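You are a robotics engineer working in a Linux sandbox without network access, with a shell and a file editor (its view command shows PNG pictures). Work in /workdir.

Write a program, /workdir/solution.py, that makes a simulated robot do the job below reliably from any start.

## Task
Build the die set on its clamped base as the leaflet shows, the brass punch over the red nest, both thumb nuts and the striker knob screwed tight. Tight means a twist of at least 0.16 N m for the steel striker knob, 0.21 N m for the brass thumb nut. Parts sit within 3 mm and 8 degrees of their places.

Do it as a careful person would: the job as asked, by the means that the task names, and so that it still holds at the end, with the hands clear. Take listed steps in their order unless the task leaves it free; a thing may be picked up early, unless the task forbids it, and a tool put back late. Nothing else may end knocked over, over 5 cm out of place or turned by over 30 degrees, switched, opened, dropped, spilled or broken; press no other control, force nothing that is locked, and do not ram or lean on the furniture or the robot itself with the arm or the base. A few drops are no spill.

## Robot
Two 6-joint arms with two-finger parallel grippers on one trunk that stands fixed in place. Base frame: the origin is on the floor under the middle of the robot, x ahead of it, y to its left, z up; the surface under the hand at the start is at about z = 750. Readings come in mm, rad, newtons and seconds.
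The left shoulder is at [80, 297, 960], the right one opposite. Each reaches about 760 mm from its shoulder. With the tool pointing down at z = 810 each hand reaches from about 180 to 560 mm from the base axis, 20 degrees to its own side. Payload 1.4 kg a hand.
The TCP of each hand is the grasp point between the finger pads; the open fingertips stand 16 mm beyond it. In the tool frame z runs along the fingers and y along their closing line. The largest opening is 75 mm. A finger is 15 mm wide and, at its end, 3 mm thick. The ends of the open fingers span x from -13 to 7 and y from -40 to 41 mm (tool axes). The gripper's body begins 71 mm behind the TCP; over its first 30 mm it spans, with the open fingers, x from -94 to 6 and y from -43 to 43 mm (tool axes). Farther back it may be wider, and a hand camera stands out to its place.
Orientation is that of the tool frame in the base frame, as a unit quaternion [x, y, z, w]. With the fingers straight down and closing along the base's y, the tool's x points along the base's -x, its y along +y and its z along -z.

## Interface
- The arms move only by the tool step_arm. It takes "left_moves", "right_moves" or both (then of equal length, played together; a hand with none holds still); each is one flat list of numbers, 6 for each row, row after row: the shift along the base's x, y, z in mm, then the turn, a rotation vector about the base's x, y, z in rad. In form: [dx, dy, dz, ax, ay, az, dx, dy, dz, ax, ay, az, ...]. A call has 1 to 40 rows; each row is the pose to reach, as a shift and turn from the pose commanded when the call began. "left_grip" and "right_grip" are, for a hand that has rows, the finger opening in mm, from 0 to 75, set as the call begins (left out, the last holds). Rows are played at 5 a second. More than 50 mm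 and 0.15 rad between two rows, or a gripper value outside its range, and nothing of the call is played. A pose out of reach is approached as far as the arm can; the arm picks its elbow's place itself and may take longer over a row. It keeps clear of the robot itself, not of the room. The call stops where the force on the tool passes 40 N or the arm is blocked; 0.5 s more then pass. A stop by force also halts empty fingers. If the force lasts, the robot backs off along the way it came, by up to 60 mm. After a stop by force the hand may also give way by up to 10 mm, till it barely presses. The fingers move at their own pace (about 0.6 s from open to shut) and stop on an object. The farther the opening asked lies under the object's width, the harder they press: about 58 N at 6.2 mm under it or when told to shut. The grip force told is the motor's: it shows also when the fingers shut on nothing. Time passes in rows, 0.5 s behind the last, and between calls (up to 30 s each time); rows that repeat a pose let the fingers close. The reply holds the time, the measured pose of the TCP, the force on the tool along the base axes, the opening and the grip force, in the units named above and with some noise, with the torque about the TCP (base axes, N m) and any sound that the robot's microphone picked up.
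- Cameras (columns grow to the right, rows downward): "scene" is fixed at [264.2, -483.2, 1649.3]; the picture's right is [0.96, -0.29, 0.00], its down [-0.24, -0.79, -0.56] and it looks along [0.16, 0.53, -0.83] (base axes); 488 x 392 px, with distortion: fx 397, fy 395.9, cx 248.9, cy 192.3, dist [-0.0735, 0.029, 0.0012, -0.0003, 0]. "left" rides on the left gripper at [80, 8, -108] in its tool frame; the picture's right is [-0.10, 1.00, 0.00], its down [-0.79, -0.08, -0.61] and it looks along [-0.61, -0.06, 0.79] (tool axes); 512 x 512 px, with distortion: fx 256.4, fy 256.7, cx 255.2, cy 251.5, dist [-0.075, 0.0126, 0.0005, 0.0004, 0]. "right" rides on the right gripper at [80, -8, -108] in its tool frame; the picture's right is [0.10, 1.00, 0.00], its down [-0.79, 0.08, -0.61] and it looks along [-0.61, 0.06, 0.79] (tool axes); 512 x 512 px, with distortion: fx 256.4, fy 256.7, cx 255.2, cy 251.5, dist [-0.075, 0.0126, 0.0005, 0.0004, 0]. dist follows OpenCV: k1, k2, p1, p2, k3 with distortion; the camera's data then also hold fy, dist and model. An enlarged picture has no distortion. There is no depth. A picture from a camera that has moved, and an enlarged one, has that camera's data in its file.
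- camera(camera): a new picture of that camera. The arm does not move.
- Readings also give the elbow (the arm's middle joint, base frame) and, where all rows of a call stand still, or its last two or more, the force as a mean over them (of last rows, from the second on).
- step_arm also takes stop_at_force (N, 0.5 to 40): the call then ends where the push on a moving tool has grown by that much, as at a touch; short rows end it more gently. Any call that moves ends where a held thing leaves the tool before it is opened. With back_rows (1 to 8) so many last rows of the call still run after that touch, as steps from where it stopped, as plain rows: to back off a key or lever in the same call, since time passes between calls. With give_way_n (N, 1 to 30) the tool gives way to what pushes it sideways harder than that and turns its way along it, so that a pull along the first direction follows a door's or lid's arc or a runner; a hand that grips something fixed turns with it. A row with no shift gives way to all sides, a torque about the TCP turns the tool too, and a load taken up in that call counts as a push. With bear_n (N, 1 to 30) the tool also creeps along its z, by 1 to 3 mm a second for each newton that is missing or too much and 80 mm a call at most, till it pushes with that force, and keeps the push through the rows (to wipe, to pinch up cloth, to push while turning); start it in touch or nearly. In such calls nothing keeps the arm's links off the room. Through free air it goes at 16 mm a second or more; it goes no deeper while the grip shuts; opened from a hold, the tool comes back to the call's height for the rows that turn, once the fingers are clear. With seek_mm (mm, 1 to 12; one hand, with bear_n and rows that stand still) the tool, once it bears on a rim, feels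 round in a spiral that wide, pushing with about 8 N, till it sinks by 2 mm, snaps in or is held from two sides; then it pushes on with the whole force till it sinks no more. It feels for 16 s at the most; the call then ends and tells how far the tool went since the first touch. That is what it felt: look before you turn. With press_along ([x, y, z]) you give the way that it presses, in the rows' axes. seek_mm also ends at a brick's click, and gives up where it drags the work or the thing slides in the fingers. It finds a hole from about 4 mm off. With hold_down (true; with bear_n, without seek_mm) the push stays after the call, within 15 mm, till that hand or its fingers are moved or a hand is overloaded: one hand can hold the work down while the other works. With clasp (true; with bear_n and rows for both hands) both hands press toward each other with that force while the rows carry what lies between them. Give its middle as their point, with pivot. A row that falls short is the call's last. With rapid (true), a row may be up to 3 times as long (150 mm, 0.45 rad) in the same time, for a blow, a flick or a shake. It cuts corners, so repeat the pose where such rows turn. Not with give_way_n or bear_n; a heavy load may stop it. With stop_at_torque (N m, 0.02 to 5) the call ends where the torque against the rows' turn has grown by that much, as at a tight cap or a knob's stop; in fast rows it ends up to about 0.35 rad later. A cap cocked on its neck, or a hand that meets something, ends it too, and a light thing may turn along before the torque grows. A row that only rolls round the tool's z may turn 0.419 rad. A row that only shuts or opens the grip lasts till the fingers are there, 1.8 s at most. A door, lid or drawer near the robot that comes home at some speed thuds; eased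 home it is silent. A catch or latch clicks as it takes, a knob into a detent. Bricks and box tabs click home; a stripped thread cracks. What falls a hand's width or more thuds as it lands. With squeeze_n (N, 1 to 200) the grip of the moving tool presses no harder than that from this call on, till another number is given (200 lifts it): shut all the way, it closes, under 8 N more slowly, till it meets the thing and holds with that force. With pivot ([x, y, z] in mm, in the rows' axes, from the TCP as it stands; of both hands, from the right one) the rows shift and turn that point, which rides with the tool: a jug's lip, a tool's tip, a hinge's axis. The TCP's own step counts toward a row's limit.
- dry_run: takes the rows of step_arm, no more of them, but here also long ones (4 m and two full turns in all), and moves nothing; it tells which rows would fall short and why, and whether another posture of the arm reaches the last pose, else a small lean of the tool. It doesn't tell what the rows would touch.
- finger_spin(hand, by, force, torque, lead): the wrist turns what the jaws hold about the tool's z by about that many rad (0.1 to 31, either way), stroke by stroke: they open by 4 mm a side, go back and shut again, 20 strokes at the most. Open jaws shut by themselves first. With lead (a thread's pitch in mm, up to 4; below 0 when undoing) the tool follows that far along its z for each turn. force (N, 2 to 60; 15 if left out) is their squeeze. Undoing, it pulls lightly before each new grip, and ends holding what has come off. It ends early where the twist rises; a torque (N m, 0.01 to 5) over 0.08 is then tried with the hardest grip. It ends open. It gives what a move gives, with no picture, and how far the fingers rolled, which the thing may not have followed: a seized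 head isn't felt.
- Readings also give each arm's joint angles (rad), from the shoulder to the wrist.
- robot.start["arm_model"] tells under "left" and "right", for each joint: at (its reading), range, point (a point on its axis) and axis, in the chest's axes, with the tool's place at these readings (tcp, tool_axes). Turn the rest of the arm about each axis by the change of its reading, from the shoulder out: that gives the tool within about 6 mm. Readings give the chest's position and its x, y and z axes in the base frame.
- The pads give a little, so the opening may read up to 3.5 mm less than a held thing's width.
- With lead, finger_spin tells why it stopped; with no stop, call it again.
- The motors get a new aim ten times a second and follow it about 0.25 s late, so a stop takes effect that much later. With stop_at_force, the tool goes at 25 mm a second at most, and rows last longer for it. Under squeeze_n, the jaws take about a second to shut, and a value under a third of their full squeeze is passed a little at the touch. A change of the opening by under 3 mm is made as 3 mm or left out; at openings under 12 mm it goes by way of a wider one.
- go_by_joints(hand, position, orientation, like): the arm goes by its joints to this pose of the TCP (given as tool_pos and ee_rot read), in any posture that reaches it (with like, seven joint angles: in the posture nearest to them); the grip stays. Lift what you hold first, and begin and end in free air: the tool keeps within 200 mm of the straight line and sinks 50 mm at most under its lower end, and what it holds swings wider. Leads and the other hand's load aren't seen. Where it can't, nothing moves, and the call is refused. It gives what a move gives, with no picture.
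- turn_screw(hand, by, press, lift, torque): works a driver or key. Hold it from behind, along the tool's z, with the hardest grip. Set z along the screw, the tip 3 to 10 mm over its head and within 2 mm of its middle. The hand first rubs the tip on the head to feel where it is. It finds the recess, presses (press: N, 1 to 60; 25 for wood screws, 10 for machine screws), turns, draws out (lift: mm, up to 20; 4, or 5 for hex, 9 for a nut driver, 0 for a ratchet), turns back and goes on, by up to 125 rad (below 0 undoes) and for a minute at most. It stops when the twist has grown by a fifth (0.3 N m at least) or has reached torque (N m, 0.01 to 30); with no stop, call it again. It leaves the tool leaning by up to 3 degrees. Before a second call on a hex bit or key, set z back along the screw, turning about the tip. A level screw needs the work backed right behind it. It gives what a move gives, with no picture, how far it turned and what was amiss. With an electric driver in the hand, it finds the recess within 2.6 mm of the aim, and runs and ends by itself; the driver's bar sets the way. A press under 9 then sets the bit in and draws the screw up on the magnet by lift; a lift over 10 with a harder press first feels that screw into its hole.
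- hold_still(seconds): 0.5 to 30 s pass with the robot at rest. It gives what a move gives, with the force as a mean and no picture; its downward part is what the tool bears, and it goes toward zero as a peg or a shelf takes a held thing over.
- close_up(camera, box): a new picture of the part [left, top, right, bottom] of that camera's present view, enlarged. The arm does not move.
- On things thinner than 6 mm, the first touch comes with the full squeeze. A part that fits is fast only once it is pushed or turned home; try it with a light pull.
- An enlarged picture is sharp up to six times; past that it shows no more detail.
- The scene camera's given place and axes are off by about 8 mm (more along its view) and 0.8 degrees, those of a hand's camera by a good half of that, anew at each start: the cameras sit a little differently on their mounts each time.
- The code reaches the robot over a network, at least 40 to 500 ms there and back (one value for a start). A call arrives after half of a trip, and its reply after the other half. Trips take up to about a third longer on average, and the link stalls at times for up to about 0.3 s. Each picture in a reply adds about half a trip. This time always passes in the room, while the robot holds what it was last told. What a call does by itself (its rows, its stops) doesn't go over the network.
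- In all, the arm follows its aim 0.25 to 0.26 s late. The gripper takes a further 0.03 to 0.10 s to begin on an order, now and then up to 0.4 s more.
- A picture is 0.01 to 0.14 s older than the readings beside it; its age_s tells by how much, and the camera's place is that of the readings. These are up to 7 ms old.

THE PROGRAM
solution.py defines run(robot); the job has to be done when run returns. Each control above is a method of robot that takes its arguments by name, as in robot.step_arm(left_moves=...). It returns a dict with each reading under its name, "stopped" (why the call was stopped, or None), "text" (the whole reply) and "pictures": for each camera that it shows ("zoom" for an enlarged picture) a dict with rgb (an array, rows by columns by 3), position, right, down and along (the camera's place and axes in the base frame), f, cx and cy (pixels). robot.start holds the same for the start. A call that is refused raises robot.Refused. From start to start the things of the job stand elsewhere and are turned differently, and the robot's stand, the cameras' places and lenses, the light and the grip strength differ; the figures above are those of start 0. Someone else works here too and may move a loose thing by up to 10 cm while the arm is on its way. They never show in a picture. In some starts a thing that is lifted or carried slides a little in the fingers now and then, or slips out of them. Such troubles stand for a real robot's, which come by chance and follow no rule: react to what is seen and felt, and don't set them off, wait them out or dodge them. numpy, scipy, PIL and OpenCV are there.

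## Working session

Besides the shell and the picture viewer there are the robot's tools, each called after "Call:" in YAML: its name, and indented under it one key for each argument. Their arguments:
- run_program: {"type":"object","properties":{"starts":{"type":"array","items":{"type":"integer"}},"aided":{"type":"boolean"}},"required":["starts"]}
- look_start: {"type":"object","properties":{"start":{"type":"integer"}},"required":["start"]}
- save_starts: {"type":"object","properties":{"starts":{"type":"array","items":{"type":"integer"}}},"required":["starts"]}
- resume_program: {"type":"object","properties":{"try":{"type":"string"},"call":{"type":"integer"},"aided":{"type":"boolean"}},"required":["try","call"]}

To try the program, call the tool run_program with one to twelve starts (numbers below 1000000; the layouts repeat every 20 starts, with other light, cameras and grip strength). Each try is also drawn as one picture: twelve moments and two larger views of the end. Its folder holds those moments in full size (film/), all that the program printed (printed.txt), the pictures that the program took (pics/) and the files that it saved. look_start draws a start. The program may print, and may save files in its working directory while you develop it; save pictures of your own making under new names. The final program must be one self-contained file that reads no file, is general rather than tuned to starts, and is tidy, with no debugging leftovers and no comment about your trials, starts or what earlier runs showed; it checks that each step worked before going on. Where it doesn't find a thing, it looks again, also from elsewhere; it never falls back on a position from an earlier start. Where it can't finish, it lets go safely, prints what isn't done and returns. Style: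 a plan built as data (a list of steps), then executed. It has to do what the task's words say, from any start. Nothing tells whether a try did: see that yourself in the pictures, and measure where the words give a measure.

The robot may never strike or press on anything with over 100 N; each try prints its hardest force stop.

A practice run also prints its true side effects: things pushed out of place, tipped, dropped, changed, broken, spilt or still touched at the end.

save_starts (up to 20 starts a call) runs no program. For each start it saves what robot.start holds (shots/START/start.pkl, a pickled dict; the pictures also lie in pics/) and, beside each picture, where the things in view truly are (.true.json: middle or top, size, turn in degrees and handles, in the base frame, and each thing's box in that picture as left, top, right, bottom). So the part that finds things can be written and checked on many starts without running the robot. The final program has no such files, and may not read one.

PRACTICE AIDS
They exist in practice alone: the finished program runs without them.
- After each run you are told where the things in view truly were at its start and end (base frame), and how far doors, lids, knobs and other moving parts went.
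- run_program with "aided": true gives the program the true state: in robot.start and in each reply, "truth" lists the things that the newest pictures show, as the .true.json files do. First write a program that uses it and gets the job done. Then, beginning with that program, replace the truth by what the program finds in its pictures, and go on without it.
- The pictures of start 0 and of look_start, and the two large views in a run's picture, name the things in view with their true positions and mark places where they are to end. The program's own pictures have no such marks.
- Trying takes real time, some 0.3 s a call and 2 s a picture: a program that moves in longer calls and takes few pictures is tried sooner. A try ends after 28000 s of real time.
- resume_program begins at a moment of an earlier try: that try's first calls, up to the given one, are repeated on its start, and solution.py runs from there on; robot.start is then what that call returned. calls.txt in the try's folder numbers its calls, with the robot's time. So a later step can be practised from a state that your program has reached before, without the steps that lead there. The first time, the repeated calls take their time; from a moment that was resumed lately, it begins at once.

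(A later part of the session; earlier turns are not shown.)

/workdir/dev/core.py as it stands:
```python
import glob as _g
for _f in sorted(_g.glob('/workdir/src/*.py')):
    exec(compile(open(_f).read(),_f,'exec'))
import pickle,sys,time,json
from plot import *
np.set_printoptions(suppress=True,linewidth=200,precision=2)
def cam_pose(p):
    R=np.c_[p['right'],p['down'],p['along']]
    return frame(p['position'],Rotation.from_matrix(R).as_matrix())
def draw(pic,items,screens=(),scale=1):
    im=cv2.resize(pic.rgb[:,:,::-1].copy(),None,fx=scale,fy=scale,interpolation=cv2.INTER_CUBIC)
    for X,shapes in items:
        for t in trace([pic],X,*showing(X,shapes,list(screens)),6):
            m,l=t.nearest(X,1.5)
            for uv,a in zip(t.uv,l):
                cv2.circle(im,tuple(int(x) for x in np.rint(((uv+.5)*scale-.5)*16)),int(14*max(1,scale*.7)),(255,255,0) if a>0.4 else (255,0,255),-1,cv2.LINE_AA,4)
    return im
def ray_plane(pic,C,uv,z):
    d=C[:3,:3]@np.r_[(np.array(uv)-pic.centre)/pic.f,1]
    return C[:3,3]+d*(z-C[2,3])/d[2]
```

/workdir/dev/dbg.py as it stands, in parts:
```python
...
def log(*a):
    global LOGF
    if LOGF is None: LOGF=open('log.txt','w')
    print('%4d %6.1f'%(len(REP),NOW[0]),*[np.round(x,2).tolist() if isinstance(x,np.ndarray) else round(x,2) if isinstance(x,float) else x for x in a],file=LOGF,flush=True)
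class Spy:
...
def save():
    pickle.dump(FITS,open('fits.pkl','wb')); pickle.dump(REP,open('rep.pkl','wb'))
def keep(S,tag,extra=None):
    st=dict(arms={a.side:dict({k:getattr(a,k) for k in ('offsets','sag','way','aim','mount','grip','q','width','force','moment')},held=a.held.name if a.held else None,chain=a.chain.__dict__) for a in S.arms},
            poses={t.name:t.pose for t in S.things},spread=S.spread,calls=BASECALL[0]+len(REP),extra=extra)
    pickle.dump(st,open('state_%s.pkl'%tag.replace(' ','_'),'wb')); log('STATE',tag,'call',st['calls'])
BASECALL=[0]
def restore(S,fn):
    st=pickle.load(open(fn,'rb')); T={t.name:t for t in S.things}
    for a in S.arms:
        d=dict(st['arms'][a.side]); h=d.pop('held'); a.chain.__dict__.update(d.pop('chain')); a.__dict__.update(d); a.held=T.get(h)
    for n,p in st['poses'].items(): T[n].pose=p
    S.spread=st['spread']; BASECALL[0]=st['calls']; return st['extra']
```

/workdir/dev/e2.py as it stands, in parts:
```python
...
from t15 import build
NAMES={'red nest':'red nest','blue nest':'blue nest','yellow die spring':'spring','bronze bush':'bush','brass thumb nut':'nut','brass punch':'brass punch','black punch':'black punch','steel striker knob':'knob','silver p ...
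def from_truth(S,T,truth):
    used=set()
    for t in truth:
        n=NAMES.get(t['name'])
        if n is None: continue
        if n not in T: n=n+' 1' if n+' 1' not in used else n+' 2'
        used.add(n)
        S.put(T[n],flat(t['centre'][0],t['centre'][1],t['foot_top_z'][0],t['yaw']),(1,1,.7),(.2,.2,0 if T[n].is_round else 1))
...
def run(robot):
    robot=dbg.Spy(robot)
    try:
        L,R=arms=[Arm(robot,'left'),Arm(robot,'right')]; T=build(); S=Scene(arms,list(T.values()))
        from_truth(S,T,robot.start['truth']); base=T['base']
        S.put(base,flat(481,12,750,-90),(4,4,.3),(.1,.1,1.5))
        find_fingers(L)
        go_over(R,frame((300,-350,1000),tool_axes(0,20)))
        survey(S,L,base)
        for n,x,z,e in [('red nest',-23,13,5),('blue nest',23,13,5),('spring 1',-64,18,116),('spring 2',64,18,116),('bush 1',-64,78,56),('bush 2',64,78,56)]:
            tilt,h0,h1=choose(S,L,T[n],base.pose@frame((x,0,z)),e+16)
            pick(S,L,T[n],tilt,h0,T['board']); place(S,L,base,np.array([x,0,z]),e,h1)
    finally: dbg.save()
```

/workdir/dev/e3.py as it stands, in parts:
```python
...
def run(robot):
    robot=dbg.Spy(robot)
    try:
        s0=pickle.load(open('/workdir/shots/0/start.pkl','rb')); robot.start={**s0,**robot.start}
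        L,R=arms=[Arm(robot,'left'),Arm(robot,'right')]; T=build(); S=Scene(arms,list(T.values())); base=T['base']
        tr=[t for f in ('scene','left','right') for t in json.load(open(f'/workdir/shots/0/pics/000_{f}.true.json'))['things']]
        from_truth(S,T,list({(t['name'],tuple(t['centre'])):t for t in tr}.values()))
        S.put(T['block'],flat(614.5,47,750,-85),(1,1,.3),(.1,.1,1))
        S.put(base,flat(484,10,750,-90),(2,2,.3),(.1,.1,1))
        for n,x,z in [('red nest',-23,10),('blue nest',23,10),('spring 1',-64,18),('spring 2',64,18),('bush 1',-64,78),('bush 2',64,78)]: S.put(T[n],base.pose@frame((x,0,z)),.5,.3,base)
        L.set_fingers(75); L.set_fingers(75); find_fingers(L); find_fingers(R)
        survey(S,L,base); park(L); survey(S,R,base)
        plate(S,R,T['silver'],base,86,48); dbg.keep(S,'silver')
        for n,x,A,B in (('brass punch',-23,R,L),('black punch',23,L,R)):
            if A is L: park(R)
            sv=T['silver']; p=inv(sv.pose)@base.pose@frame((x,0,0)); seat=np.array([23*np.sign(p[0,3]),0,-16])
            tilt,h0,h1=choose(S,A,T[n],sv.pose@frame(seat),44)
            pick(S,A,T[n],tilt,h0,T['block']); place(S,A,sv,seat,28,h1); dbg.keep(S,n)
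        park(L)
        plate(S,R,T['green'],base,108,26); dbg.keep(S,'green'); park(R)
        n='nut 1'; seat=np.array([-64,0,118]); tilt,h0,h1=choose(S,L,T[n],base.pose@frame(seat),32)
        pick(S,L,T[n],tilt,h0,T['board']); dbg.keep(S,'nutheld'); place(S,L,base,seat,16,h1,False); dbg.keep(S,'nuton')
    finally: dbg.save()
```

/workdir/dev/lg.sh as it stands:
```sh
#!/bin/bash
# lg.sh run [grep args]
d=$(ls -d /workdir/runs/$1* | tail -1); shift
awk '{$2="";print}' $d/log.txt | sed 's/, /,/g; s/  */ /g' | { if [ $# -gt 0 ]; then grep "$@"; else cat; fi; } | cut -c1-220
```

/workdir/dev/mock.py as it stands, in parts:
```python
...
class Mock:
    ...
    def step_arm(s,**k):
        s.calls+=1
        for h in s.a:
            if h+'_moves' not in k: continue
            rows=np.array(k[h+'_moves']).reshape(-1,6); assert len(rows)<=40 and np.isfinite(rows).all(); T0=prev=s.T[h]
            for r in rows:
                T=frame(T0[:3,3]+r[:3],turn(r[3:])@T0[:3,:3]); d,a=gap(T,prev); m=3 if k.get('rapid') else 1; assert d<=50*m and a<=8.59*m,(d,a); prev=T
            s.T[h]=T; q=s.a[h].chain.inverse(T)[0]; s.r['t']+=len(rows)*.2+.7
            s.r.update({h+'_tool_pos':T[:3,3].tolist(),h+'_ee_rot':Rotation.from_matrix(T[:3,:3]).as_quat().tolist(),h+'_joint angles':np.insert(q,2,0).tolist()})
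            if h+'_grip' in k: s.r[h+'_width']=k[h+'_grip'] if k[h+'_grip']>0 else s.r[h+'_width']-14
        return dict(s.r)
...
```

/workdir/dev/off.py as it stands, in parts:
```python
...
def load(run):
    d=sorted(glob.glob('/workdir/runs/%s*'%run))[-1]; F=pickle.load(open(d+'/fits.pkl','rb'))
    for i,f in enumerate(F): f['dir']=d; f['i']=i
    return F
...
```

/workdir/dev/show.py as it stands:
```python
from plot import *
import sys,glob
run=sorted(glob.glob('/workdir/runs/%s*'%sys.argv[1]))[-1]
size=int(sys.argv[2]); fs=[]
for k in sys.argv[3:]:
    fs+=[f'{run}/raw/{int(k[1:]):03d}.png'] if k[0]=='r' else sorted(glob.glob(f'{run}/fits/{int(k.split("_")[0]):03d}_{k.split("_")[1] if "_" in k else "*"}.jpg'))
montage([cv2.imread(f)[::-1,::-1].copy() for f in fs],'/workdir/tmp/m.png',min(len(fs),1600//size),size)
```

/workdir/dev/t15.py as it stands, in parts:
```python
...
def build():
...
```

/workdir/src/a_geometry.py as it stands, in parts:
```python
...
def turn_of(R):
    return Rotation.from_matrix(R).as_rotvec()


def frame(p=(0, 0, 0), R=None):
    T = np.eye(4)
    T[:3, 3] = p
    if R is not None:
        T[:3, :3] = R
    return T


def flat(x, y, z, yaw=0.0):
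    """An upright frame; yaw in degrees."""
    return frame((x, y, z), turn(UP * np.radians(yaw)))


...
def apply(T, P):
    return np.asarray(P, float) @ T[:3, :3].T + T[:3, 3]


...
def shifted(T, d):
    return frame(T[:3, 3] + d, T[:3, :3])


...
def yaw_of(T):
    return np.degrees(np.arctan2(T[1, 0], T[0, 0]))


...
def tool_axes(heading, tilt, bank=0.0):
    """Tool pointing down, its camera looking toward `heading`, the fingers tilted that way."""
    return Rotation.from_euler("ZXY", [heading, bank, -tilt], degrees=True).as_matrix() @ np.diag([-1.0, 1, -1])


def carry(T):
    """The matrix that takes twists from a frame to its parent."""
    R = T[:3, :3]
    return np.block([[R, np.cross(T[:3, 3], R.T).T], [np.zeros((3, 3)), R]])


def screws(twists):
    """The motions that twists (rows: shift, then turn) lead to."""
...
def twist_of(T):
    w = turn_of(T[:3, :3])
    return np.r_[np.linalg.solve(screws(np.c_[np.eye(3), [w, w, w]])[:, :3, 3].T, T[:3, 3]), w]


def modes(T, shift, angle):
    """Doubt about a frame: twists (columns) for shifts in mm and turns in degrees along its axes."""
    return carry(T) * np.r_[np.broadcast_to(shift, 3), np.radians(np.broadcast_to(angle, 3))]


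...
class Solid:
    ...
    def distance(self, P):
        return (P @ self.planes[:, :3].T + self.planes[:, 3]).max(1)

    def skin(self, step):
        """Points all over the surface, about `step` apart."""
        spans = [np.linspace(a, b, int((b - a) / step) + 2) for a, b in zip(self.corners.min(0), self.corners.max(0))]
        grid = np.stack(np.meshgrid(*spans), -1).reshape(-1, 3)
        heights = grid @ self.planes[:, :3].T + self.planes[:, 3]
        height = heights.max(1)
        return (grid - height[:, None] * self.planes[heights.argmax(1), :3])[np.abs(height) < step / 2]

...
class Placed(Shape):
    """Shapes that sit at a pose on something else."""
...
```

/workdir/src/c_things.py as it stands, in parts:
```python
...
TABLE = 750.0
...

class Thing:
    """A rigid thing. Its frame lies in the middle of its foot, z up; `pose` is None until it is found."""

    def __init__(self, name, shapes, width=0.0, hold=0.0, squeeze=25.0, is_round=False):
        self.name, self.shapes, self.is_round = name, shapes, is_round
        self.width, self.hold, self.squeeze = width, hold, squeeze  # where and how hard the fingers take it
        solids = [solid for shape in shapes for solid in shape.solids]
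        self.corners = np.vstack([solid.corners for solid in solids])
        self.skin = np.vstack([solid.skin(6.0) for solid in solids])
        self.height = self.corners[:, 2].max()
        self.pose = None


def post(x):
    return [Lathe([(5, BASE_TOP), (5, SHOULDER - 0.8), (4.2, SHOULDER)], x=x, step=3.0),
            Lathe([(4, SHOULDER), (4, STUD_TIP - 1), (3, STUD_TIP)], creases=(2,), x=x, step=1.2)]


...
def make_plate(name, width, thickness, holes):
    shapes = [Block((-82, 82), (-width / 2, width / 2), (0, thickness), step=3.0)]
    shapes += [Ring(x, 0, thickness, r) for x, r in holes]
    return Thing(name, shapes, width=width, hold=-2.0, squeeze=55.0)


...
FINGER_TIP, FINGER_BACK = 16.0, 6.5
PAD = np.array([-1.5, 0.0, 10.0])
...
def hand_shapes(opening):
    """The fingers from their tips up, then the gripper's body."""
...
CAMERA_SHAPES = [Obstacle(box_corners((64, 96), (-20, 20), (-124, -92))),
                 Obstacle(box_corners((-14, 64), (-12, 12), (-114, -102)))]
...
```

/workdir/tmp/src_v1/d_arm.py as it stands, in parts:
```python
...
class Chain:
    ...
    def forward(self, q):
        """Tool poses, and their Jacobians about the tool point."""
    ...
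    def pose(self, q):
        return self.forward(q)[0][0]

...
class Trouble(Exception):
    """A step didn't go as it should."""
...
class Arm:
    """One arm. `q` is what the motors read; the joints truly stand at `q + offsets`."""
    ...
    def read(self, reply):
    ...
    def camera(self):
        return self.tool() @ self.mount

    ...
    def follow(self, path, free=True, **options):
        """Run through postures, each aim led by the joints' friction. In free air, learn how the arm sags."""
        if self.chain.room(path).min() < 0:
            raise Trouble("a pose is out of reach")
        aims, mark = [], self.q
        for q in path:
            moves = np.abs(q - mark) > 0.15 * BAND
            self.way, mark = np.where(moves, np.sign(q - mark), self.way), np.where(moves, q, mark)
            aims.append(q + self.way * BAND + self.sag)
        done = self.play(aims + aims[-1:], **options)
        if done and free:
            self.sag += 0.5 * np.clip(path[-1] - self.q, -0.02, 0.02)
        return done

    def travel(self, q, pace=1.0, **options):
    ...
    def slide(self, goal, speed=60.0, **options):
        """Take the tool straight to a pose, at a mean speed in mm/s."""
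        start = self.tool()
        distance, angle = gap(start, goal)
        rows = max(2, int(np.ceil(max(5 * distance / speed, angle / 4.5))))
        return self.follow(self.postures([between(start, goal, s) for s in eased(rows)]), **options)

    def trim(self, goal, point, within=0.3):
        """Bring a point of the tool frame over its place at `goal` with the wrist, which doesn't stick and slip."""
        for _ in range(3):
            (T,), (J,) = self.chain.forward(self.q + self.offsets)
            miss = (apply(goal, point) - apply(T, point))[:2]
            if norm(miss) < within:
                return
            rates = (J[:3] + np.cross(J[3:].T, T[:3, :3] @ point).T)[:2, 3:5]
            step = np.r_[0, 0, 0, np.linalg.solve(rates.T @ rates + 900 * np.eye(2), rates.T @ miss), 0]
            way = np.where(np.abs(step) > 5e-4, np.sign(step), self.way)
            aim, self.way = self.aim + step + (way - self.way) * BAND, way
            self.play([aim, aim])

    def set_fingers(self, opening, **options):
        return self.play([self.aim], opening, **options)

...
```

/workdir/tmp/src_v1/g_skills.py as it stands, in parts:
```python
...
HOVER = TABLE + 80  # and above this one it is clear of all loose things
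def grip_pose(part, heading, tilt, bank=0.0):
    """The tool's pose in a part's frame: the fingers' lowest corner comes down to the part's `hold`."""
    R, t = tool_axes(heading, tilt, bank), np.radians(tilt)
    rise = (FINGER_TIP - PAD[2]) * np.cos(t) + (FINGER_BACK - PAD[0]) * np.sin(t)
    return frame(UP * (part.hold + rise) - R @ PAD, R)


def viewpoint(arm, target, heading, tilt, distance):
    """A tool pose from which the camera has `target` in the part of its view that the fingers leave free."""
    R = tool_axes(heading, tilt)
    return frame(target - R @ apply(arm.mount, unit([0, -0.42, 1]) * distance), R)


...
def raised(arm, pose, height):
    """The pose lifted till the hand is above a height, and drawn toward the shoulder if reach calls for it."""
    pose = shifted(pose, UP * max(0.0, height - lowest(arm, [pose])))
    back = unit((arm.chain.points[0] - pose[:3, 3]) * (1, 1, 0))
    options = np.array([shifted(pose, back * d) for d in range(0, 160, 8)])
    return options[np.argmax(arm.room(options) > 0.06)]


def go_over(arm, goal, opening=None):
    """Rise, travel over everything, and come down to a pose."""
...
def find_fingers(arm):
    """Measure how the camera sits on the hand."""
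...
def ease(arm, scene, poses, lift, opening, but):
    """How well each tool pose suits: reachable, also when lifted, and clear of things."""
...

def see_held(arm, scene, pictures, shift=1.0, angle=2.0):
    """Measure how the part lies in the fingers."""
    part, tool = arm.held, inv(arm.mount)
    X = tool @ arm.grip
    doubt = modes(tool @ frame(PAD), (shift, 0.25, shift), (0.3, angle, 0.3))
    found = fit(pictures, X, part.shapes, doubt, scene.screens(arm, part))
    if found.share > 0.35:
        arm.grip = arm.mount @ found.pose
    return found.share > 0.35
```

```bash
cd /workdir; python3 - <<'E'
s=open('src/c_things.py').read()
a=s.index('class Thing:'); b=s.index('def post(x)')
s=s[:a]+'''class Thing:
    """A rigid thing. Its frame lies in the middle of its foot, z up; `pose` is None until it is found."""

    def __init__(self, name, shapes, width=0.0, hold=0.0, mass=0.05, is_round=False):
        self.name, self.shapes, self.mass, self.is_round = name, shapes, mass, is_round
        self.width, self.hold = width, hold  # across what, and from which height up, the fingers take it
        solids = [solid for shape in shapes for solid in shape.solids]
        self.corners = np.vstack([solid.corners for solid in solids])
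        self.skin = np.vstack([solid.skin(6.0) for solid in solids])
        self.height = self.corners[:, 2].max()
        self.pose = self.on = None


'''+s[b:]
s=s.replace("hold=-2.0, squeeze=55.0)","hold=-2.0, mass=0.5)")
open('src/c_things.py','w').write(s)

s=open('src/d_arm.py').read()
a=s.index('    def trim('); b=s.index('    def set_fingers')
s=s[:a]+s[b:]
s=s.replace('''        if done and free:
            self.sag += 0.5 * np.clip(path[-1] - self.q, -0.02, 0.02)
        return done
''','''        if self.held is not None and self.width < self.held.width - 6:
            raise Trouble(f"the {self.held.name} slipped out of the fingers")
        if free and not done:
            raise Trouble(f"the {self.side} arm was stopped ({self.stopped})")
        if free:
            self.sag += 0.5 * np.clip(path[-1] - self.q, -0.02, 0.02)
        return done
''')
open('src/d_arm.py','w').write(s)
E
cat > src/e_scene.py <<'E'
# ---------------------------------------------------------------- what is where

OFFSET_DOUBT = np.radians([0.8, 1.0, 1.2, 2.5, 2.5, 2.5])
OFFSET_DRIFT, LOAD_DRIFT = 0.004, 0.008  # rad that an offset changes by over a long move, and for each kg
VIEW_SHIFT, VIEW_TURN = 0.4, 0.12  # mm and degrees that a single view is good for
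GOOD_SHARE, GOOD_COUNT = 0.45, 14


class Scene:
    """The things' poses and the arms' joint offsets, estimated together by a Kalman filter."""

    def __init__(self, arms, things):
        self.arms, self.things = arms, {thing.name: thing for thing in things}
        self.slots = {item: slice(6 * i, 6 * i + 6) for i, item in enumerate(arms + things)}
        self.spread = np.zeros((6 * len(self.slots),) * 2)
        self.last_view = {arm: (arm.q, 0.0) for arm in arms}
        for arm in arms:
            self.spread[self.slots[arm], self.slots[arm]] = np.diag(OFFSET_DOUBT ** 2)

    def __getitem__(self, name):
        return self.things[name]

    def standing(self, but=()):
        return [t for t in self.things.values() if t.pose is not None and t not in but]

    def riders(self, thing):
        """All that a thing carries."""
        return [each for t in self.standing() if t.on is thing for each in [t] + self.riders(t)]

    def laden(self, thing):
        """A thing's shapes together with those of its riders."""
        return thing.shapes + [Placed(inv(thing.pose) @ t.pose, t.shapes) for t in self.riders(thing)]

    def put(self, thing, pose, shift, angle, on=None):
        """Believe a thing to be at a pose, within a doubt along its own axes; `on` is what carries it."""
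        slot = self.slots[thing]
        self.spread[slot], self.spread[:, slot], thing.pose, thing.on = 0, 0, pose, on
        if on is not None:
            link = carry(inv(pose) @ on.pose)
            self.spread[slot] = link @ self.spread[self.slots[on]]
            self.spread[:, slot] = self.spread[:, self.slots[on]] @ link.T
        self.loosen(thing, shift, angle)

    def loosen(self, thing, shift, angle):
        """Allow that a thing has moved a little, and its riders with it."""
        doubt = np.zeros((len(self.spread), 6))
        for t in [thing] + self.riders(thing):
            doubt[self.slots[t]] = modes(inv(t.pose) @ thing.pose, shift, angle)
        self.spread += doubt @ doubt.T

    def drift(self, arm):
        """The joint offsets change with posture and load."""
        (q, mass), now = self.last_view[arm], 0.0 if arm.held is None else arm.held.mass
        change = np.hypot(OFFSET_DRIFT * min(norm(arm.q - q), 1.0) ** 0.75, LOAD_DRIFT * (now - mass))
        self.spread[self.slots[arm], self.slots[arm]] += change ** 2 * np.eye(6)
        self.last_view[arm] = arm.q, now

    def screens(self, arm, thing):
        """All that can hide a thing from an arm's camera."""
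        view, tool = inv(arm.camera()), inv(arm.mount)
        screens = [(tool, hand_shapes(round(arm.width)), 0.6)]
        if arm.held is not None and arm.held is not thing:
            screens.append((tool @ arm.grip, arm.held.shapes, 0.6))
        return screens + [(view @ t.pose, t.shapes, -0.6) for t in self.standing(but=[thing] + self.riders(thing))]

    def sight(self, arm, thing, pictures):
        """Fit a thing to pictures and learn from it; False if they don't show it where it should be."""
        self.drift(arm)
        (T,), (J,) = arm.chain.forward(arm.q + arm.offsets)
        view = inv(T @ arm.mount)
        X = view @ thing.pose
        H = np.zeros((6, len(self.spread)))
        H[:, self.slots[thing]] = carry(X)
        H[:, self.slots[arm]] = -carry(view @ frame(T[:3, 3])) @ J
        loose = modes(inv(arm.mount), VIEW_SHIFT, VIEW_TURN)
        S = H @ self.spread @ H.T + loose @ loose.T
        found = fit(pictures, X, self.laden(thing), np.linalg.cholesky(S), self.screens(arm, thing))
        if found.share < GOOD_SHARE or found.count < GOOD_COUNT:
            return False
        gain = self.spread @ H.T @ np.linalg.inv(S)
        change = gain @ twist_of(found.pose @ inv(X))
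        self.spread -= gain @ (S - found.doubt @ found.doubt.T) @ gain.T
        for each in self.arms:
            each.offsets = each.offsets + change[self.slots[each]]
        for each in self.standing():
            each.pose = each.pose @ screws(change[self.slots[each]])[0]
        return True

    def look(self, arm, thing):
        return self.sight(arm, thing, [self.picture(arm, thing)])

    def picture(self, arm, thing, *points):
        """An enlarged picture of a thing with its riders, and of further points."""
        corners = [apply(arm.tool() @ arm.grip if t is arm.held else t.pose, t.corners) for t in [thing] + self.riders(thing)]
        return arm.picture(apply(inv(arm.camera()), np.vstack(corners + list(points))))

    def clearance(self, poses, opening, but=()):
        """For each tool pose, how far the hand stays from all that stands about, up to 12 mm."""
        points = np.vstack([apply(t.pose, t.skin) for t in self.standing(but)])
        solids = [shape.solids[0] for shape in hand_shapes(round(opening)) + CAMERA_SHAPES]
        corners, out = np.vstack([solid.corners for solid in solids[2:]]), []
        for T in poses:
            P = apply(inv(T), points[norm(points - T[:3, 3], axis=1) < 200])
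            P = P[P[:, 2] < FINGER_TIP + 12]
            least = min(12.0, apply(T, corners)[:, 2].min() - TABLE)
            for i, solid in enumerate(solids):
                near = P[(np.abs(P - solid.middle) < np.ptp(solid.corners, axis=0) / 2 + 12).all(1)]
                if len(near):
                    least = min(least, solid.distance(near).min() + (6.0 if i < 2 else 0.0))
            out.append(least)
        return np.array(out)
E
python3 - <<'E'
s=open('/workdir/src/g_skills.py').read()
a=s.index('def see_held')
s=s[:a]+'''def see_held(scene, arm, pictures):
    """Measure how the part lies in the fingers: it can slide between the pads, and turn a little."""
    part, tool = arm.held, inv(arm.mount)
    for shift, angle in ((2.0, 1.0), (6.0, 8.0)):
        doubt = modes(tool @ frame(PAD), (shift, 0.3, shift), (0.3, angle, 0.3))
        found = fit(pictures, tool @ arm.grip, part.shapes, doubt, scene.screens(arm, part))
        if found.share > GOOD_SHARE:
            arm.grip = arm.mount @ found.pose
            return True
    return False
'''
open('/workdir/src/g_skills.py','w').write(s)
E
cat > dev/e4.py <<'E'
import dbg
from dbg import log
from core import *
from t15 import build
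from e2 import from_truth
def note(*a): log(*a)
def true(name):
    return [(t['centre'],t['yaw'],t['tilt']) for t in dbg.TRUTH.get('now',[]) if name in t['name']]
def survey(S,arm,base):
    s=1 if arm.side=='left' else -1
    for h,t,d in ((-35,15,270),(-85,35,260),(15,35,260)):
        go_over(arm,viewpoint(arm,apply(base.pose,(0,0,50)),h*s,t,d)); S.look(arm,base)
        log('offsets',np.degrees(arm.offsets),'base',base.pose[:3,3],yaw_of(base.pose))
def park(arm): go_over(arm,frame((300,350 if arm.side=='left' else -350,1000),tool_axes(0,20)))
def choose(S,arm,part,seat,lift,tilts=range(15,56,5),yaws=None):
    best=[]; hs=np.arange(-180,180,10) if part.is_round else np.array([0,180])
    for tilt in tilts:
        G=[grip_pose(part,h,tilt) for h in hs]
        a=ease(arm,S,[part.pose@g for g in G],45,part.width+14,[part])
        b=ease(arm,S,[seat@g for g in G],lift,part.width+6,[part])
        i,j=a.argmax(),b.argmax()
        best.append((a[i]+b[j]-0.04*abs(tilt-22),tilt,hs[i],hs[j]-hs[i],a[i],b[j]))
    r=max(best); log('choose',part.name,np.array(r)); return grip_pose(part,r[2],r[1]),r[3]
def pick(S,arm,part,G):
    go_over(arm,raised(arm,part.pose@G,HOVER),opening=part.width+14)
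    if part.on: S.loosen(part.on,(1,1,0),(0,0,.7)); S.look(arm,part.on)
    S.look(arm,part)
    arm.slide(shifted(part.pose@G,UP*(part.height-part.hold+4))); S.look(arm,part)
    arm.slide(part.pose@G,25,free=False)
    log('at part',(inv(part.pose@G)@arm.tool())[:3,3],'F',arm.force)
    arm.set_fingers(0,squeeze_n=45); log('closed',arm.width,'F',arm.force)
    arm.grip=inv(arm.tool())@part.pose; arm.grip[1,3]=0; arm.held=part; part.pose=part.on=None
    log('grip',(arm.grip@G)[:3,3],np.degrees(turn_of((arm.grip@G)[:3,:3])))
    arm.slide(shifted(arm.tool(),UP*36),25,free=False); log('lifted',arm.width,'F',arm.force)
    see_held(S,arm,[S.picture(arm,part)])
    log('grip',(arm.grip@G)[:3,3],np.degrees(turn_of((arm.grip@G)[:3,:3])))
class Way:
    def __init__(s,S,arm,onto,seat): s.S,s.arm,s.onto,s.seat=S,arm,onto,seat
    def goal(s,up,d=(0,0)): return s.onto.pose@frame((d[0],d[1],up))@s.seat@inv(s.arm.grip)
    def rel(s):
        X=inv(s.onto.pose)@s.arm.tool()@s.arm.grip; return X[:3,3]-s.seat[:3,3],np.degrees(turn_of(X[:3,:3]@s.seat[:3,:3].T))
    def up(s): return s.rel()[0][2]
    def look(s,gate):
        S,arm=s.S,s.arm
        pics=[S.picture(arm,s.onto)]
        if arm.held.is_round: pics.append(S.picture(arm,arm.held,apply(s.onto.pose@s.seat,(0,0,max(0,gate-12)))))
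        else: pics=[S.picture(arm,s.onto,apply(arm.tool()@arm.grip,arm.held.corners))]
        see_held(S,arm,pics); S.sight(arm,s.onto,pics); log('rel',*s.rel(),'F',arm.force,'w',arm.width)
    def down(s,up,d=(0,0),speed=25):
        s.arm.slide(s.goal(up,d),speed,free=False); log('down',up,*s.rel(),'F',s.arm.force)
        return s.up()-up
def place(S,arm,onto,seat,gates,release=True):
    part=arm.held; w=Way(S,arm,onto,seat); g=gates[0]
    go_over(arm,w.goal(g+14,(0,0 if part.is_round else -45))); w.look(g)
    if not part.is_round: arm.slide(w.goal(g+8),50)
    for g in gates:
        for k in range(8):
            d=(0,0) if k<2 else 1.3*np.array([np.cos(2.4*k),np.sin(2.4*k)])
            arm.slide(w.goal(g+3.5),30,free=g==gates[0]); w.look(g)
            w.down(g-1,d)
            if w.down(g-4,d)<2.4: break
            if not release: break
        else: raise Trouble('stuck')
    if not release: return w
    w.down(2.5); w.down(-1)
    if arm.force[2]<8: w.down(-3)
    w.look(0)
    arm.set_fingers(part.width+8); log('opened',arm.width,arm.force)
    S.put(part,onto.pose@frame(seat[:3,3]),(.5,.5,2),(1,1,0 if part.is_round else .5),onto); arm.held=None
    arm.slide(shifted(arm.tool(),UP*30),30,free=False)
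    S.look(arm,onto); S.look(arm,part); X=inv(onto.pose)@part.pose; log('placed',part.name,X[:3,3]-seat[:3,3],np.degrees(turn_of(X[:3,:3])),true(part.name))
def do(S,arm,name,onto,x,z,gates,**k):
    part,onto=S[name],S[onto]; G,yaw=choose(S,arm,part,onto.pose@frame((x,0,z)),gates[0]+16)
    pick(S,arm,part,G); return place(S,arm,onto,flat(x,0,z,yaw),gates,**k)
def setup(robot):
    s0=pickle.load(open('/workdir/shots/0/start.pkl','rb')); robot.start={**s0,**robot.start}
    arms=[Arm(robot,'left'),Arm(robot,'right')]; T=build()
    for n,t in T.items(): t.name=n
    return Scene(arms,list(T.values())),T
def run(robot):
    robot=dbg.Spy(robot); dbg.BASECALL[0]=234
    try:
        S,T=setup(robot); L,R=S.arms; base=T['base']
        tr=[t for f in ('scene','left','right') for t in json.load(open(f'/workdir/shots/0/pics/000_{f}.true.json'))['things']]
        from_truth(S,T,list({(t['name'],tuple(t['centre'])):t for t in tr}.values()))
        S.put(T['block'],flat(614.5,47,750,-85),(1,1,.3),(.1,.1,1))
        S.put(base,flat(484,10,750,-90),(2,2,.3),(.1,.1,1))
        for n in ('brass punch','black punch','knob'): S.put(T[n],T[n].pose,(1,1,.3),(.3,.3,0),T['block'])
        for n in ('nut 1','nut 2'): S.put(T[n],T[n].pose,(1,1,.3),(.3,.3,0),T['board'])
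        for n,x,z in [('red nest',-23,10),('blue nest',23,10),('spring 1',-64,18),('spring 2',64,18),('bush 1',-64,78),('bush 2',64,78)]: S.put(T[n],base.pose@frame((x,0,z)),.5,.3,base)
        L.set_fingers(75); L.set_fingers(75); find_fingers(L); find_fingers(R)
        survey(S,L,base); park(L); survey(S,R,base)
        do(S,R,'silver','base',0,86,(48,22)); dbg.keep(S,'silver')
        do(S,R,'brass punch','silver',-23,-16,(28,)); park(R)
        do(S,L,'black punch','silver',23,-16,(28,)); park(L); dbg.keep(S,'punches')
        do(S,R,'green','base',0,108,(26,8)); park(R); dbg.keep(S,'green')
        w=do(S,L,'nut 1','base',-64,118,(16,),release=False); w.look(16); log(true('nut')); dbg.keep(S,'nuton',w.seat)
    finally: dbg.save()
E
python3 - <<'E'
s=open('/workdir/dev/dbg.py').read()
s=s.replace("poses={t.name:t.pose for t in S.things}","poses={t.name:(t.pose,t.on and t.on.name) for t in S.things.values()}")
s=s.replace("T={t.name:t for t in S.things}","T=S.things").replace("for n,p in st['poses'].items(): T[n].pose=p","for n,(p,on) in st['poses'].items(): T[n].pose=p; T[n].on=T.get(on)\n    S.last_view={a:(a.q,a.held.mass if a.held else 0) for a in S.arms}")
open('/workdir/dev/dbg.py','w').write(s)
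s=open('/workdir/dev/mock.py').read()
s=s.replace("s.r[h+'_width']-14","s.r[h+'_width']-(14 if k.get('squeeze_n')==45 else 8)")
open('/workdir/dev/mock.py','w').write(s)
E
sed -i 's/e3/e4/' solution.py; python3 dev/mock.py e4 0
```

```text
0 sim s 225 calls 106 pics 68 cpu 6
```

Call:
resume_program:
  try: "009_start0"
  call: 234
  aided: true

```text
start 0: the program ran to its end; ended at 517 s after 174 calls; force stops 0; side effects: tool nut is still touched; picture: runs/011_start0/film.png
truly, at the start (base frame, mm): silver punch plate middle [475.0, -261.0, 772.0], turned -61.0 degrees; green backing plate middle [550.0, -220.0, 771.0], turned -61.0 degrees; red nest middle [406.0, 131.0, 771.0], turned -64.0 degrees; yellow die spring middle [469.0, 287.0, 789.0], turned -64.0 degrees; bronze bush middle [517.0, 181.0, 774.0], turned -64.0 degrees; brass punch middle [619.0, -8.0, 775.0], turned -85.0 degrees; blue nest middle [358.0, 232.0, 771.0], turned -64.0 degrees; yellow die spring middle [494.0, 235.0, 789.0], turned -64.0 degrees; bronze bush middle [463.0, 156.0, 774.0], turned -64.0 degrees; black punch middle [610.0, 101.0, 775.0], turned -85.0 degrees; steel striker knob middle [614.0, 47.0, 789.0], turned -85.0 degrees; brass thumb nut middle [413.0, 260.0, 766.0], turned -64.0 degrees; brass thumb nut middle [438.0, 208.0, 766.0], turned -64.0 degrees; plate rest middle [515.0, -239.0, 758.0], turned -61.0 degrees; wooden peg board middle [436.0, 207.0, 763.0], turned -64.0 degrees; steel weight middle [460.0, 434.0, 759.0], turned -90.0 degrees
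truly, at the end (base frame, mm): silver punch plate middle [483.0, 9.0, 842.0], turned 90.0 degrees; green backing plate middle [485.0, 10.0, 863.0], turned 90.0 degrees; red nest middle [484.0, 33.0, 772.0], turned -35.0 degrees; yellow die spring middle [484.0, 74.0, 798.0], turned -96.0 degrees; bronze bush middle [484.0, 74.0, 843.0], turned -95.0 degrees; brass punch middle [483.0, 33.0, 839.0], turned -43.0 degrees; blue nest middle [484.0, -13.0, 772.0], turned -135.0 degrees; yellow die spring middle [484.0, -55.0, 798.0], turned -98.0 degrees; bronze bush middle [484.0, -54.0, 843.0], turned -95.0 degrees; black punch middle [484.0, -14.0, 839.0], turned -132.0 degrees; steel striker knob middle [615.0, 47.0, 789.0], turned -85.0 degrees; brass thumb nut middle [482.0, 76.0, 891.0], turned -37.0 degrees; brass thumb nut middle [438.0, 208.0, 766.0], turned -64.0 degrees; punch block middle [615.0, 47.0, 767.0], turned -85.0 degrees; wooden peg board middle [436.0, 207.0, 763.0], turned -65.0 degrees; plate rest middle [515.0, -239.0, 758.0], turned -61.0 degrees
```

```bash
cd /workdir; dev/lg.sh 011 | sed 's/ f \[.*//; s/share //; s/moved //' | awk 'NR>8'
```

```text
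13 fit#5 base 0.68 n 626 [-20.82,10.71,13.1] [3.4,1.6,1.6]
13 offsets [-1.57,0.88,0.63,2.09,-0.53,0.46] base [485.38,7.42,750.01] -90.2
16 fit#6 base 0.74 n 575 [3.7,-1.61,-3.38] [0.6,0.4,-0.5]
16 offsets [-1.14,2.46,-2.87,4.39,-0.36,0.79] base [484.75,7.43,750.05] -90.52
18 fit#7 base 0.64 n 586 [-2.36,-4.31,0.63] [-0.2,-0.6,0.2]
18 offsets [-1.71,2.05,-2.07,3.66,-0.5,0.95] base [483.85,7.27,750.11] -90.85
18 choose silver [22.28,25.0,0.0,180.0,11.2,11.2]
21 fit#8 silver 0.95 n 224 [4.92,-9.26,-2.01] [-0.8,-0.1,-1.6]
23 fit#9 silver 0.95 n 225 [0.59,-0.87,-1.0] [-0.1,-0.1,-0.1]
24 at part [-1.18,-0.71,0.64] F [-5.0,-1.4,1.6]
25 closed 39.6 F [4.4,0.3,3.1]
25 grip [1.23,0.04,-0.81] [0.09,0.48,-0.44]
26 lifted 39.6 F [1.5,0.4,-5.5]
27 fit#10 silver 0.91 n 196 [0.35,-0.08,-0.6] [0.1,-0.1,-0.2]
27 grip [1.2,-0.05,-0.12] [0.1,0.39,-0.22]
33 fit#11 silver 0.89 n 192 [0.78,-0.08,-2.92] [0.0,-0.6,-0.1]
33 fit#12 base 0.69 n 464 [-8.87,1.69,4.73] [0.7,1.1,0.6]
33 rel [6.13,-47.3,52.57] [-1.23,-0.99,-0.85] F [8.4,5.6,-0.7] w 39.6
37 fit#13 silver 0.88 n 190 [-0.0,0.03,0.07] [0.0,-0.0,-0.0]
37 fit#14 base 0.75 n 184 [2.64,0.85,-1.97] [0.0,0.1,-0.4]
37 rel [-3.14,0.91,55.56] [0.35,0.29,0.21] F [-4.7,-2.9,-2.9] w 39.6
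38 down 47 [0.69,0.26,45.02] [-0.01,0.05,0.24] F [9.9,7.2,0.1]
39 down 44 [-0.21,-0.64,42.49] [0.23,-0.21,0.28] F [-1.2,-0.3,-3.0]
42 fit#15 silver 0.85 n 177 [0.03,0.03,-0.06] [0.0,-0.0,0.0]
42 fit#16 base 0.74 n 164 [-1.35,-0.92,0.51] [0.2,0.1,0.1]
42 rel [0.86,0.4,24.25] [-0.22,-0.29,0.08] F [10.1,6.9,-0.7] w 39.6
43 down 21 [-1.38,-1.47,19.83] [-0.15,-0.11,0.31] F [10.9,4.9,-0.9]
44 down 18 [-0.25,-0.19,17.14] [-0.17,0.02,0.13] F [6.9,4.0,-0.6]
45 down 2.5 [-0.03,-0.46,1.1] [0.11,0.03,0.1] F [3.8,2.5,-2.5]
46 down -1 [0.91,0.29,-1.53] [0.16,0.11,-0.06] F [-1.7,-0.4,1.0]
47 down -3 [-0.32,-0.96,-1.78] [0.0,0.1,-0.02] F [-8.6,-4.6,-0.2]
49 fit#17 silver 0.83 n 150 [-0.01,0.04,0.01] [0.1,-0.0,-0.0]
49 fit#18 base 0.58 n 208 [-0.57,-1.0,-1.88] [-0.1,0.2,-0.1]
49 rel [-0.16,-0.36,-0.42] [0.04,0.11,-0.01] F [-8.6,-4.6,-0.2] w 39.6
50 opened 47.6 [7.4,4.3,0.9]
52 fit#19 base 0.66 n 402 [-0.69,-0.01,0.96] [0.3,0.2,0.1]
53 fit#20 silver 0.91 n 186 [0.5,-1.17,-1.25] [0.1,0.2,-0.1]
53 placed silver [0.22,-0.52,-1.16] [0.11,0.19,-0.12] [([484.0,10.0,842.0],90.0,0)]
53 STATE silver call 287
53 choose brass punch [21.68,40.0,130.0,-310.0,11.2,11.2]
57 fit#21 block 0.6 n 219 [6.66,0.53,-3.59] [-0.1,0.2,-1.4]
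58 fit#22 brass punch 0.8 n 62 [-0.34,0.15,-0.6] [0.1,0.1,0.0]
60 fit#23 brass punch 0.82 n 60 [-0.36,1.06,0.9] [0.2,0.1,-0.0]
61 at part [-0.89,1.67,0.26] F [1.4,0.1,2.0]
62 closed 17.4 F [-7.9,-4.6,1.5]
62 grip [1.17,-0.0,-0.41] [0.04,0.28,0.08]
63 lifted 17.4 F [-1.3,-0.3,-3.4]
64 fit#24 brass punch 0.8 n 69 [-0.59,0.29,-0.45] [-0.3,-0.0,-0.0]
64 grip [0.86,0.12,0.41] [-0.08,0.48,0.19]
69 fit#25 brass punch 0.84 n 72 [-0.25,0.26,-0.13] [-0.0,0.1,0.0]
69 fit#26 silver 0.81 n 118 [-3.94,-0.25,3.83] [0.4,0.0,0.9]
69 rel [2.17,1.14,39.55] [-0.45,0.13,-0.39] F [9.0,4.9,0.0] w 17.4
72 fit#27 brass punch 0.83 n 72 [0.02,-0.07,-0.0] [-0.1,0.0,-0.0]
72 fit#28 silver 0.87 n 127 [-0.13,0.44,0.22] [0.0,0.2,-0.4]
72 rel [0.44,1.12,32.73] [0.03,-0.12,0.02] F [6.6,3.1,-0.2] w 17.4
73 down 27 [0.43,-0.25,27.22] [-0.02,-0.04,-0.0] F [7.3,3.2,1.3]
74 down 24 [-0.27,0.03,22.35] [0.18,-0.01,0.02] F [1.2,0.0,0.6]
75 down 2.5 [0.6,0.31,3.82] [0.14,0.06,-0.14] F [0.2,-0.1,2.2]
76 down -1 [-1.29,-0.02,-1.77] [0.25,0.42,0.1] F [3.1,1.5,3.6]
77 down -3 [-0.25,0.57,-2.43] [0.2,0.41,0.02] F [3.8,1.0,4.2]
79 fit#29 brass punch 0.83 n 20 [-0.04,0.07,0.07] [0.3,0.2,0.0]
79 fit#30 silver 0.86 n 117 [1.42,0.84,-1.8] [-0.2,-0.2,-0.3]
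79 rel [-1.6,0.05,-0.92] [0.39,0.92,0.2] F [3.8,1.0,4.2] w 17.4
80 opened 27.3 [-3.0,-1.6,0.6]
82 fit#31 silver 0.82 n 184 [-0.33,0.07,1.71] [0.3,0.0,0.0]
83 fit#32 brass punch 0.81 n 60 [-1.07,-0.22,-0.23] [-0.1,-0.3,0.0]
83 placed brass punch [-0.49,-0.08,-0.23] [-0.06,-0.33,-0.0] [([483.0,33.0,839.0],-43.0,0)]
85 choose black punch [22.08,30.0,40.0,-40.0,11.2,11.2]
88 fit#33 block 0.69 n 204 [2.93,0.89,-0.64] [-0.1,-0.4,0.2]
89 fit#34 black punch 0.84 n 67 [-0.12,-0.18,-0.27] [-0.0,-0.0,-0.0]
91 fit#35 black punch 0.84 n 63 [2.86,-0.94,0.54] [0.0,0.0,-0.1]
92 at part [-1.36,1.29,-0.53] F [0.4,1.0,3.2]
93 closed 17.4 F [6.4,-2.3,5.1]
93 grip [2.1,0.07,-0.81] [0.13,0.5,0.06]
94 lifted 17.4 F [2.7,0.0,-3.3]
95 fit#36 black punch 0.84 n 72 [0.56,0.25,0.75] [-0.3,0.4,0.0]
95 grip [0.84,-0.14,-1.0] [0.07,1.0,0.09]
100 fit#37 black punch 0.81 n 69 [-0.01,-0.03,-0.07] [-0.1,0.2,0.0]
100 fit#38 silver 0.78 n 162 [-0.55,1.28,2.63] [0.6,0.5,-0.1]
100 rel [-0.88,-1.96,37.81] [-0.7,0.1,-0.11] F [7.2,-3.9,1.1] w 17.4
103 fit#39 black punch 0.79 n 68 [-0.53,-0.35,0.3] [-0.1,0.1,-0.0]
103 fit#40 silver 0.8 n 147 [1.12,-0.44,0.66] [0.3,-0.0,0.1]
103 rel [-1.25,-1.1,28.72] [-0.24,0.37,-0.23] F [9.7,-4.1,0.8] w 17.4
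104 down 27 [0.64,1.6,29.46] [0.36,-0.21,0.26] F [-9.0,5.4,-0.9]
105 down 24 [0.86,0.77,22.64] [0.16,-0.15,0.14] F [-9.7,6.1,-1.7]
106 down 2.5 [0.33,0.6,2.1] [0.09,-0.17,0.12] F [-0.9,-0.5,2.3]
107 down -1 [2.13,-0.09,-0.98] [0.1,-0.21,0.03] F [0.6,0.8,1.7]
108 down -3 [1.27,0.27,-1.99] [0.06,-0.3,0.03] F [3.9,-1.3,5.4]
110 fit#41 black punch 0.93 n 25 [-0.11,-0.09,0.17] [0.3,-0.3,-0.0]
110 fit#42 silver 0.79 n 124 [-0.58,-0.02,-1.2] [0.2,-0.0,0.1]
110 rel [1.62,0.22,-0.98] [-0.03,-0.72,-0.04] F [3.9,-1.3,5.4] w 17.4
111 opened 27.4 [0.3,0.1,0.6]
113 fit#43 silver 0.71 n 197 [-0.72,1.12,1.05] [0.1,-0.2,0.3]
114 fit#44 black punch 0.83 n 62 [0.89,0.2,-0.43] [-0.8,0.0,-0.0]
114 placed black punch [0.4,0.11,-0.42] [-0.78,0.09,-0.0] [([484.0,-14.0,839.0],-132.0,0)]
116 STATE punches call 350
116 choose green [22.28,25.0,0.0,180.0,11.2,11.2]
119 fit#45 green 0.86 n 170 [2.26,-10.17,-2.99] [-1.3,-0.5,-1.3]
121 fit#46 green 0.89 n 176 [1.14,-1.04,-0.89] [-0.1,-0.1,-0.1]
122 at part [0.12,-0.2,0.61] F [-7.8,-2.6,1.0]
123 closed 33.7 F [6.4,2.1,3.3]
123 grip [0.99,0.11,-0.76] [0.33,0.27,-0.54]
124 lifted 33.7 F [1.0,0.1,-5.1]
125 fit#47 green 0.88 n 155 [0.46,-0.12,0.13] [0.1,-0.1,-0.1]
125 grip [0.53,-0.02,-0.68] [0.3,0.2,-0.38]
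131 fit#48 green 0.83 n 146 [-0.11,-0.02,-0.04] [0.0,0.0,-0.1]
131 fit#49 base 0.68 n 438 [-8.87,0.49,6.58] [0.6,0.8,0.6]
131 rel [7.74,-45.64,32.87] [-1.1,-1.26,-0.57] F [8.2,5.1,-0.1] w 33.7
135 fit#50 green 0.84 n 148 [-0.07,-0.03,0.01] [0.0,0.0,0.0]
135 fit#51 base 0.8 n 139 [1.38,0.4,-2.44] [-0.0,-0.1,-0.2]
135 rel [-1.54,-0.59,28.54] [0.01,0.01,0.38] F [7.2,5.0,0.0] w 33.7
136 down 25 [-0.18,0.5,26.34] [0.02,0.15,-0.08] F [-2.5,-1.0,-3.3]
137 down 22 [-1.34,0.8,22.88] [0.34,-0.05,-0.03] F [10.2,6.1,-0.1]
140 fit#52 green 0.83 n 146 [0.04,0.05,0.06] [0.0,-0.0,0.0]
140 fit#53 base 0.79 n 139 [1.1,0.57,-0.11] [0.1,0.1,-0.2]
140 rel [-1.53,0.47,14.13] [0.12,0.13,-0.05] F [7.1,4.3,0.2] w 33.7
141 down 7 [-0.6,0.66,7.72] [0.03,0.24,-0.19] F [9.2,5.6,-0.6]
142 down 4 [-0.82,0.14,5.76] [0.19,0.1,0.18] F [8.5,4.2,-1.5]
143 down 2.5 [0.28,1.12,2.5] [0.26,0.05,-0.2] F [4.0,2.8,-1.0]
144 down -1 [-1.21,0.29,0.15] [0.26,0.11,0.02] F [-0.9,-0.2,0.0]
145 down -3 [-0.76,1.01,-0.75] [0.17,0.38,-0.07] F [3.4,2.8,2.9]
147 fit#54 green 0.81 n 133 [0.03,-0.01,-0.09] [0.0,-0.0,-0.0]
147 fit#55 base 0.74 n 162 [-0.1,0.58,-0.85] [0.1,0.1,-0.0]
147 rel [-0.87,0.78,-0.39] [0.13,0.37,-0.1] F [3.4,2.8,2.9] w 33.7
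148 opened 41.9 [-4.7,-1.4,-0.7]
150 fit#56 base 0.66 n 296 [-0.62,-0.87,-0.62] [-0.2,0.2,-0.1]
151 fit#57 green 0.88 n 167 [-1.06,0.44,-0.4] [0.3,0.2,0.1]
151 placed green [-0.45,0.2,-0.37] [0.22,0.18,0.13] [([485.0,10.0,863.0],90.0,0)]
153 STATE green call 387
153 choose nut 1 [22.32,20.0,-40.0,50.0,11.2,11.2]
156 fit#58 board 0.76 n 241 [-2.6,-9.46,-4.46] [-0.9,0.8,-1.5]
157 fit#59 nut 1 0.84 n 74 [-0.44,-0.87,-0.19] [-0.1,-0.0,-0.0]
159 fit#60 nut 1 0.81 n 72 [0.25,-0.3,0.86] [-0.0,0.0,-0.0]
160 at part [-0.78,2.78,-1.31] F [0.6,0.0,2.5]
161 closed 28.6 F [5.4,-0.2,2.2]
161 grip [0.64,0.12,-0.34] [0.29,0.14,-0.35]
162 lifted 28.6 F [1.5,0.0,-3.0]
163 fit#61 nut 1 0.82 n 51 [1.31,-1.29,-0.22] [-0.5,-0.6,-0.0]
163 grip [-0.74,-0.02,0.47] [0.3,-0.6,-0.35]
167 fit#62 nut 1 0.87 n 54 [0.16,-0.25,-2.34] [-0.6,-0.7,-0.0]
167 fit#63 base 0.62 n 272 [0.11,2.54,2.18] [-0.2,-0.1,0.2]
167 rel [1.13,-2.12,26.31] [-0.06,-0.37,-0.36] F [-1.6,2.1,-0.8] w 28.3
170 fit#64 nut 1 0.88 n 54 [0.16,-0.13,-0.08] [-0.1,-0.2,-0.0]
170 fit#65 base 0.63 n 260 [-0.52,0.17,-0.06] [-0.2,0.2,0.1]
170 rel [-1.26,-1.84,20.03] [-0.11,0.12,0.3] F [-2.5,1.5,0.5] w 28.3
171 down 15 [-0.55,-1.08,15.31] [-0.09,0.18,-0.26] F [-4.5,2.4,-0.5]
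172 down 12 [-0.67,-1.6,13.79] [-0.37,-0.03,-0.14] F [-8.7,4.6,2.7]
174 fit#66 nut 1 0.88 n 54 [0.07,-0.06,-0.08] [0.0,-0.0,-0.0]
174 fit#67 base 0.66 n 277 [-0.19,-0.54,-0.53] [-0.3,0.1,-0.1]
174 rel [-0.61,-1.61,13.9] [-0.25,-0.07,-0.11] F [-8.7,4.6,2.7] w 28.3
174 [([482.0,76.0,891.0],-37.0,1),([438.0,208.0,766.0],-64.0,0)]
174 STATE nuton call 408
```

```bash
cd /workdir/dev; python3 show.py 011 500 60 61 62_1 64_1 66_1 67_0
```

```text
(no output)
```

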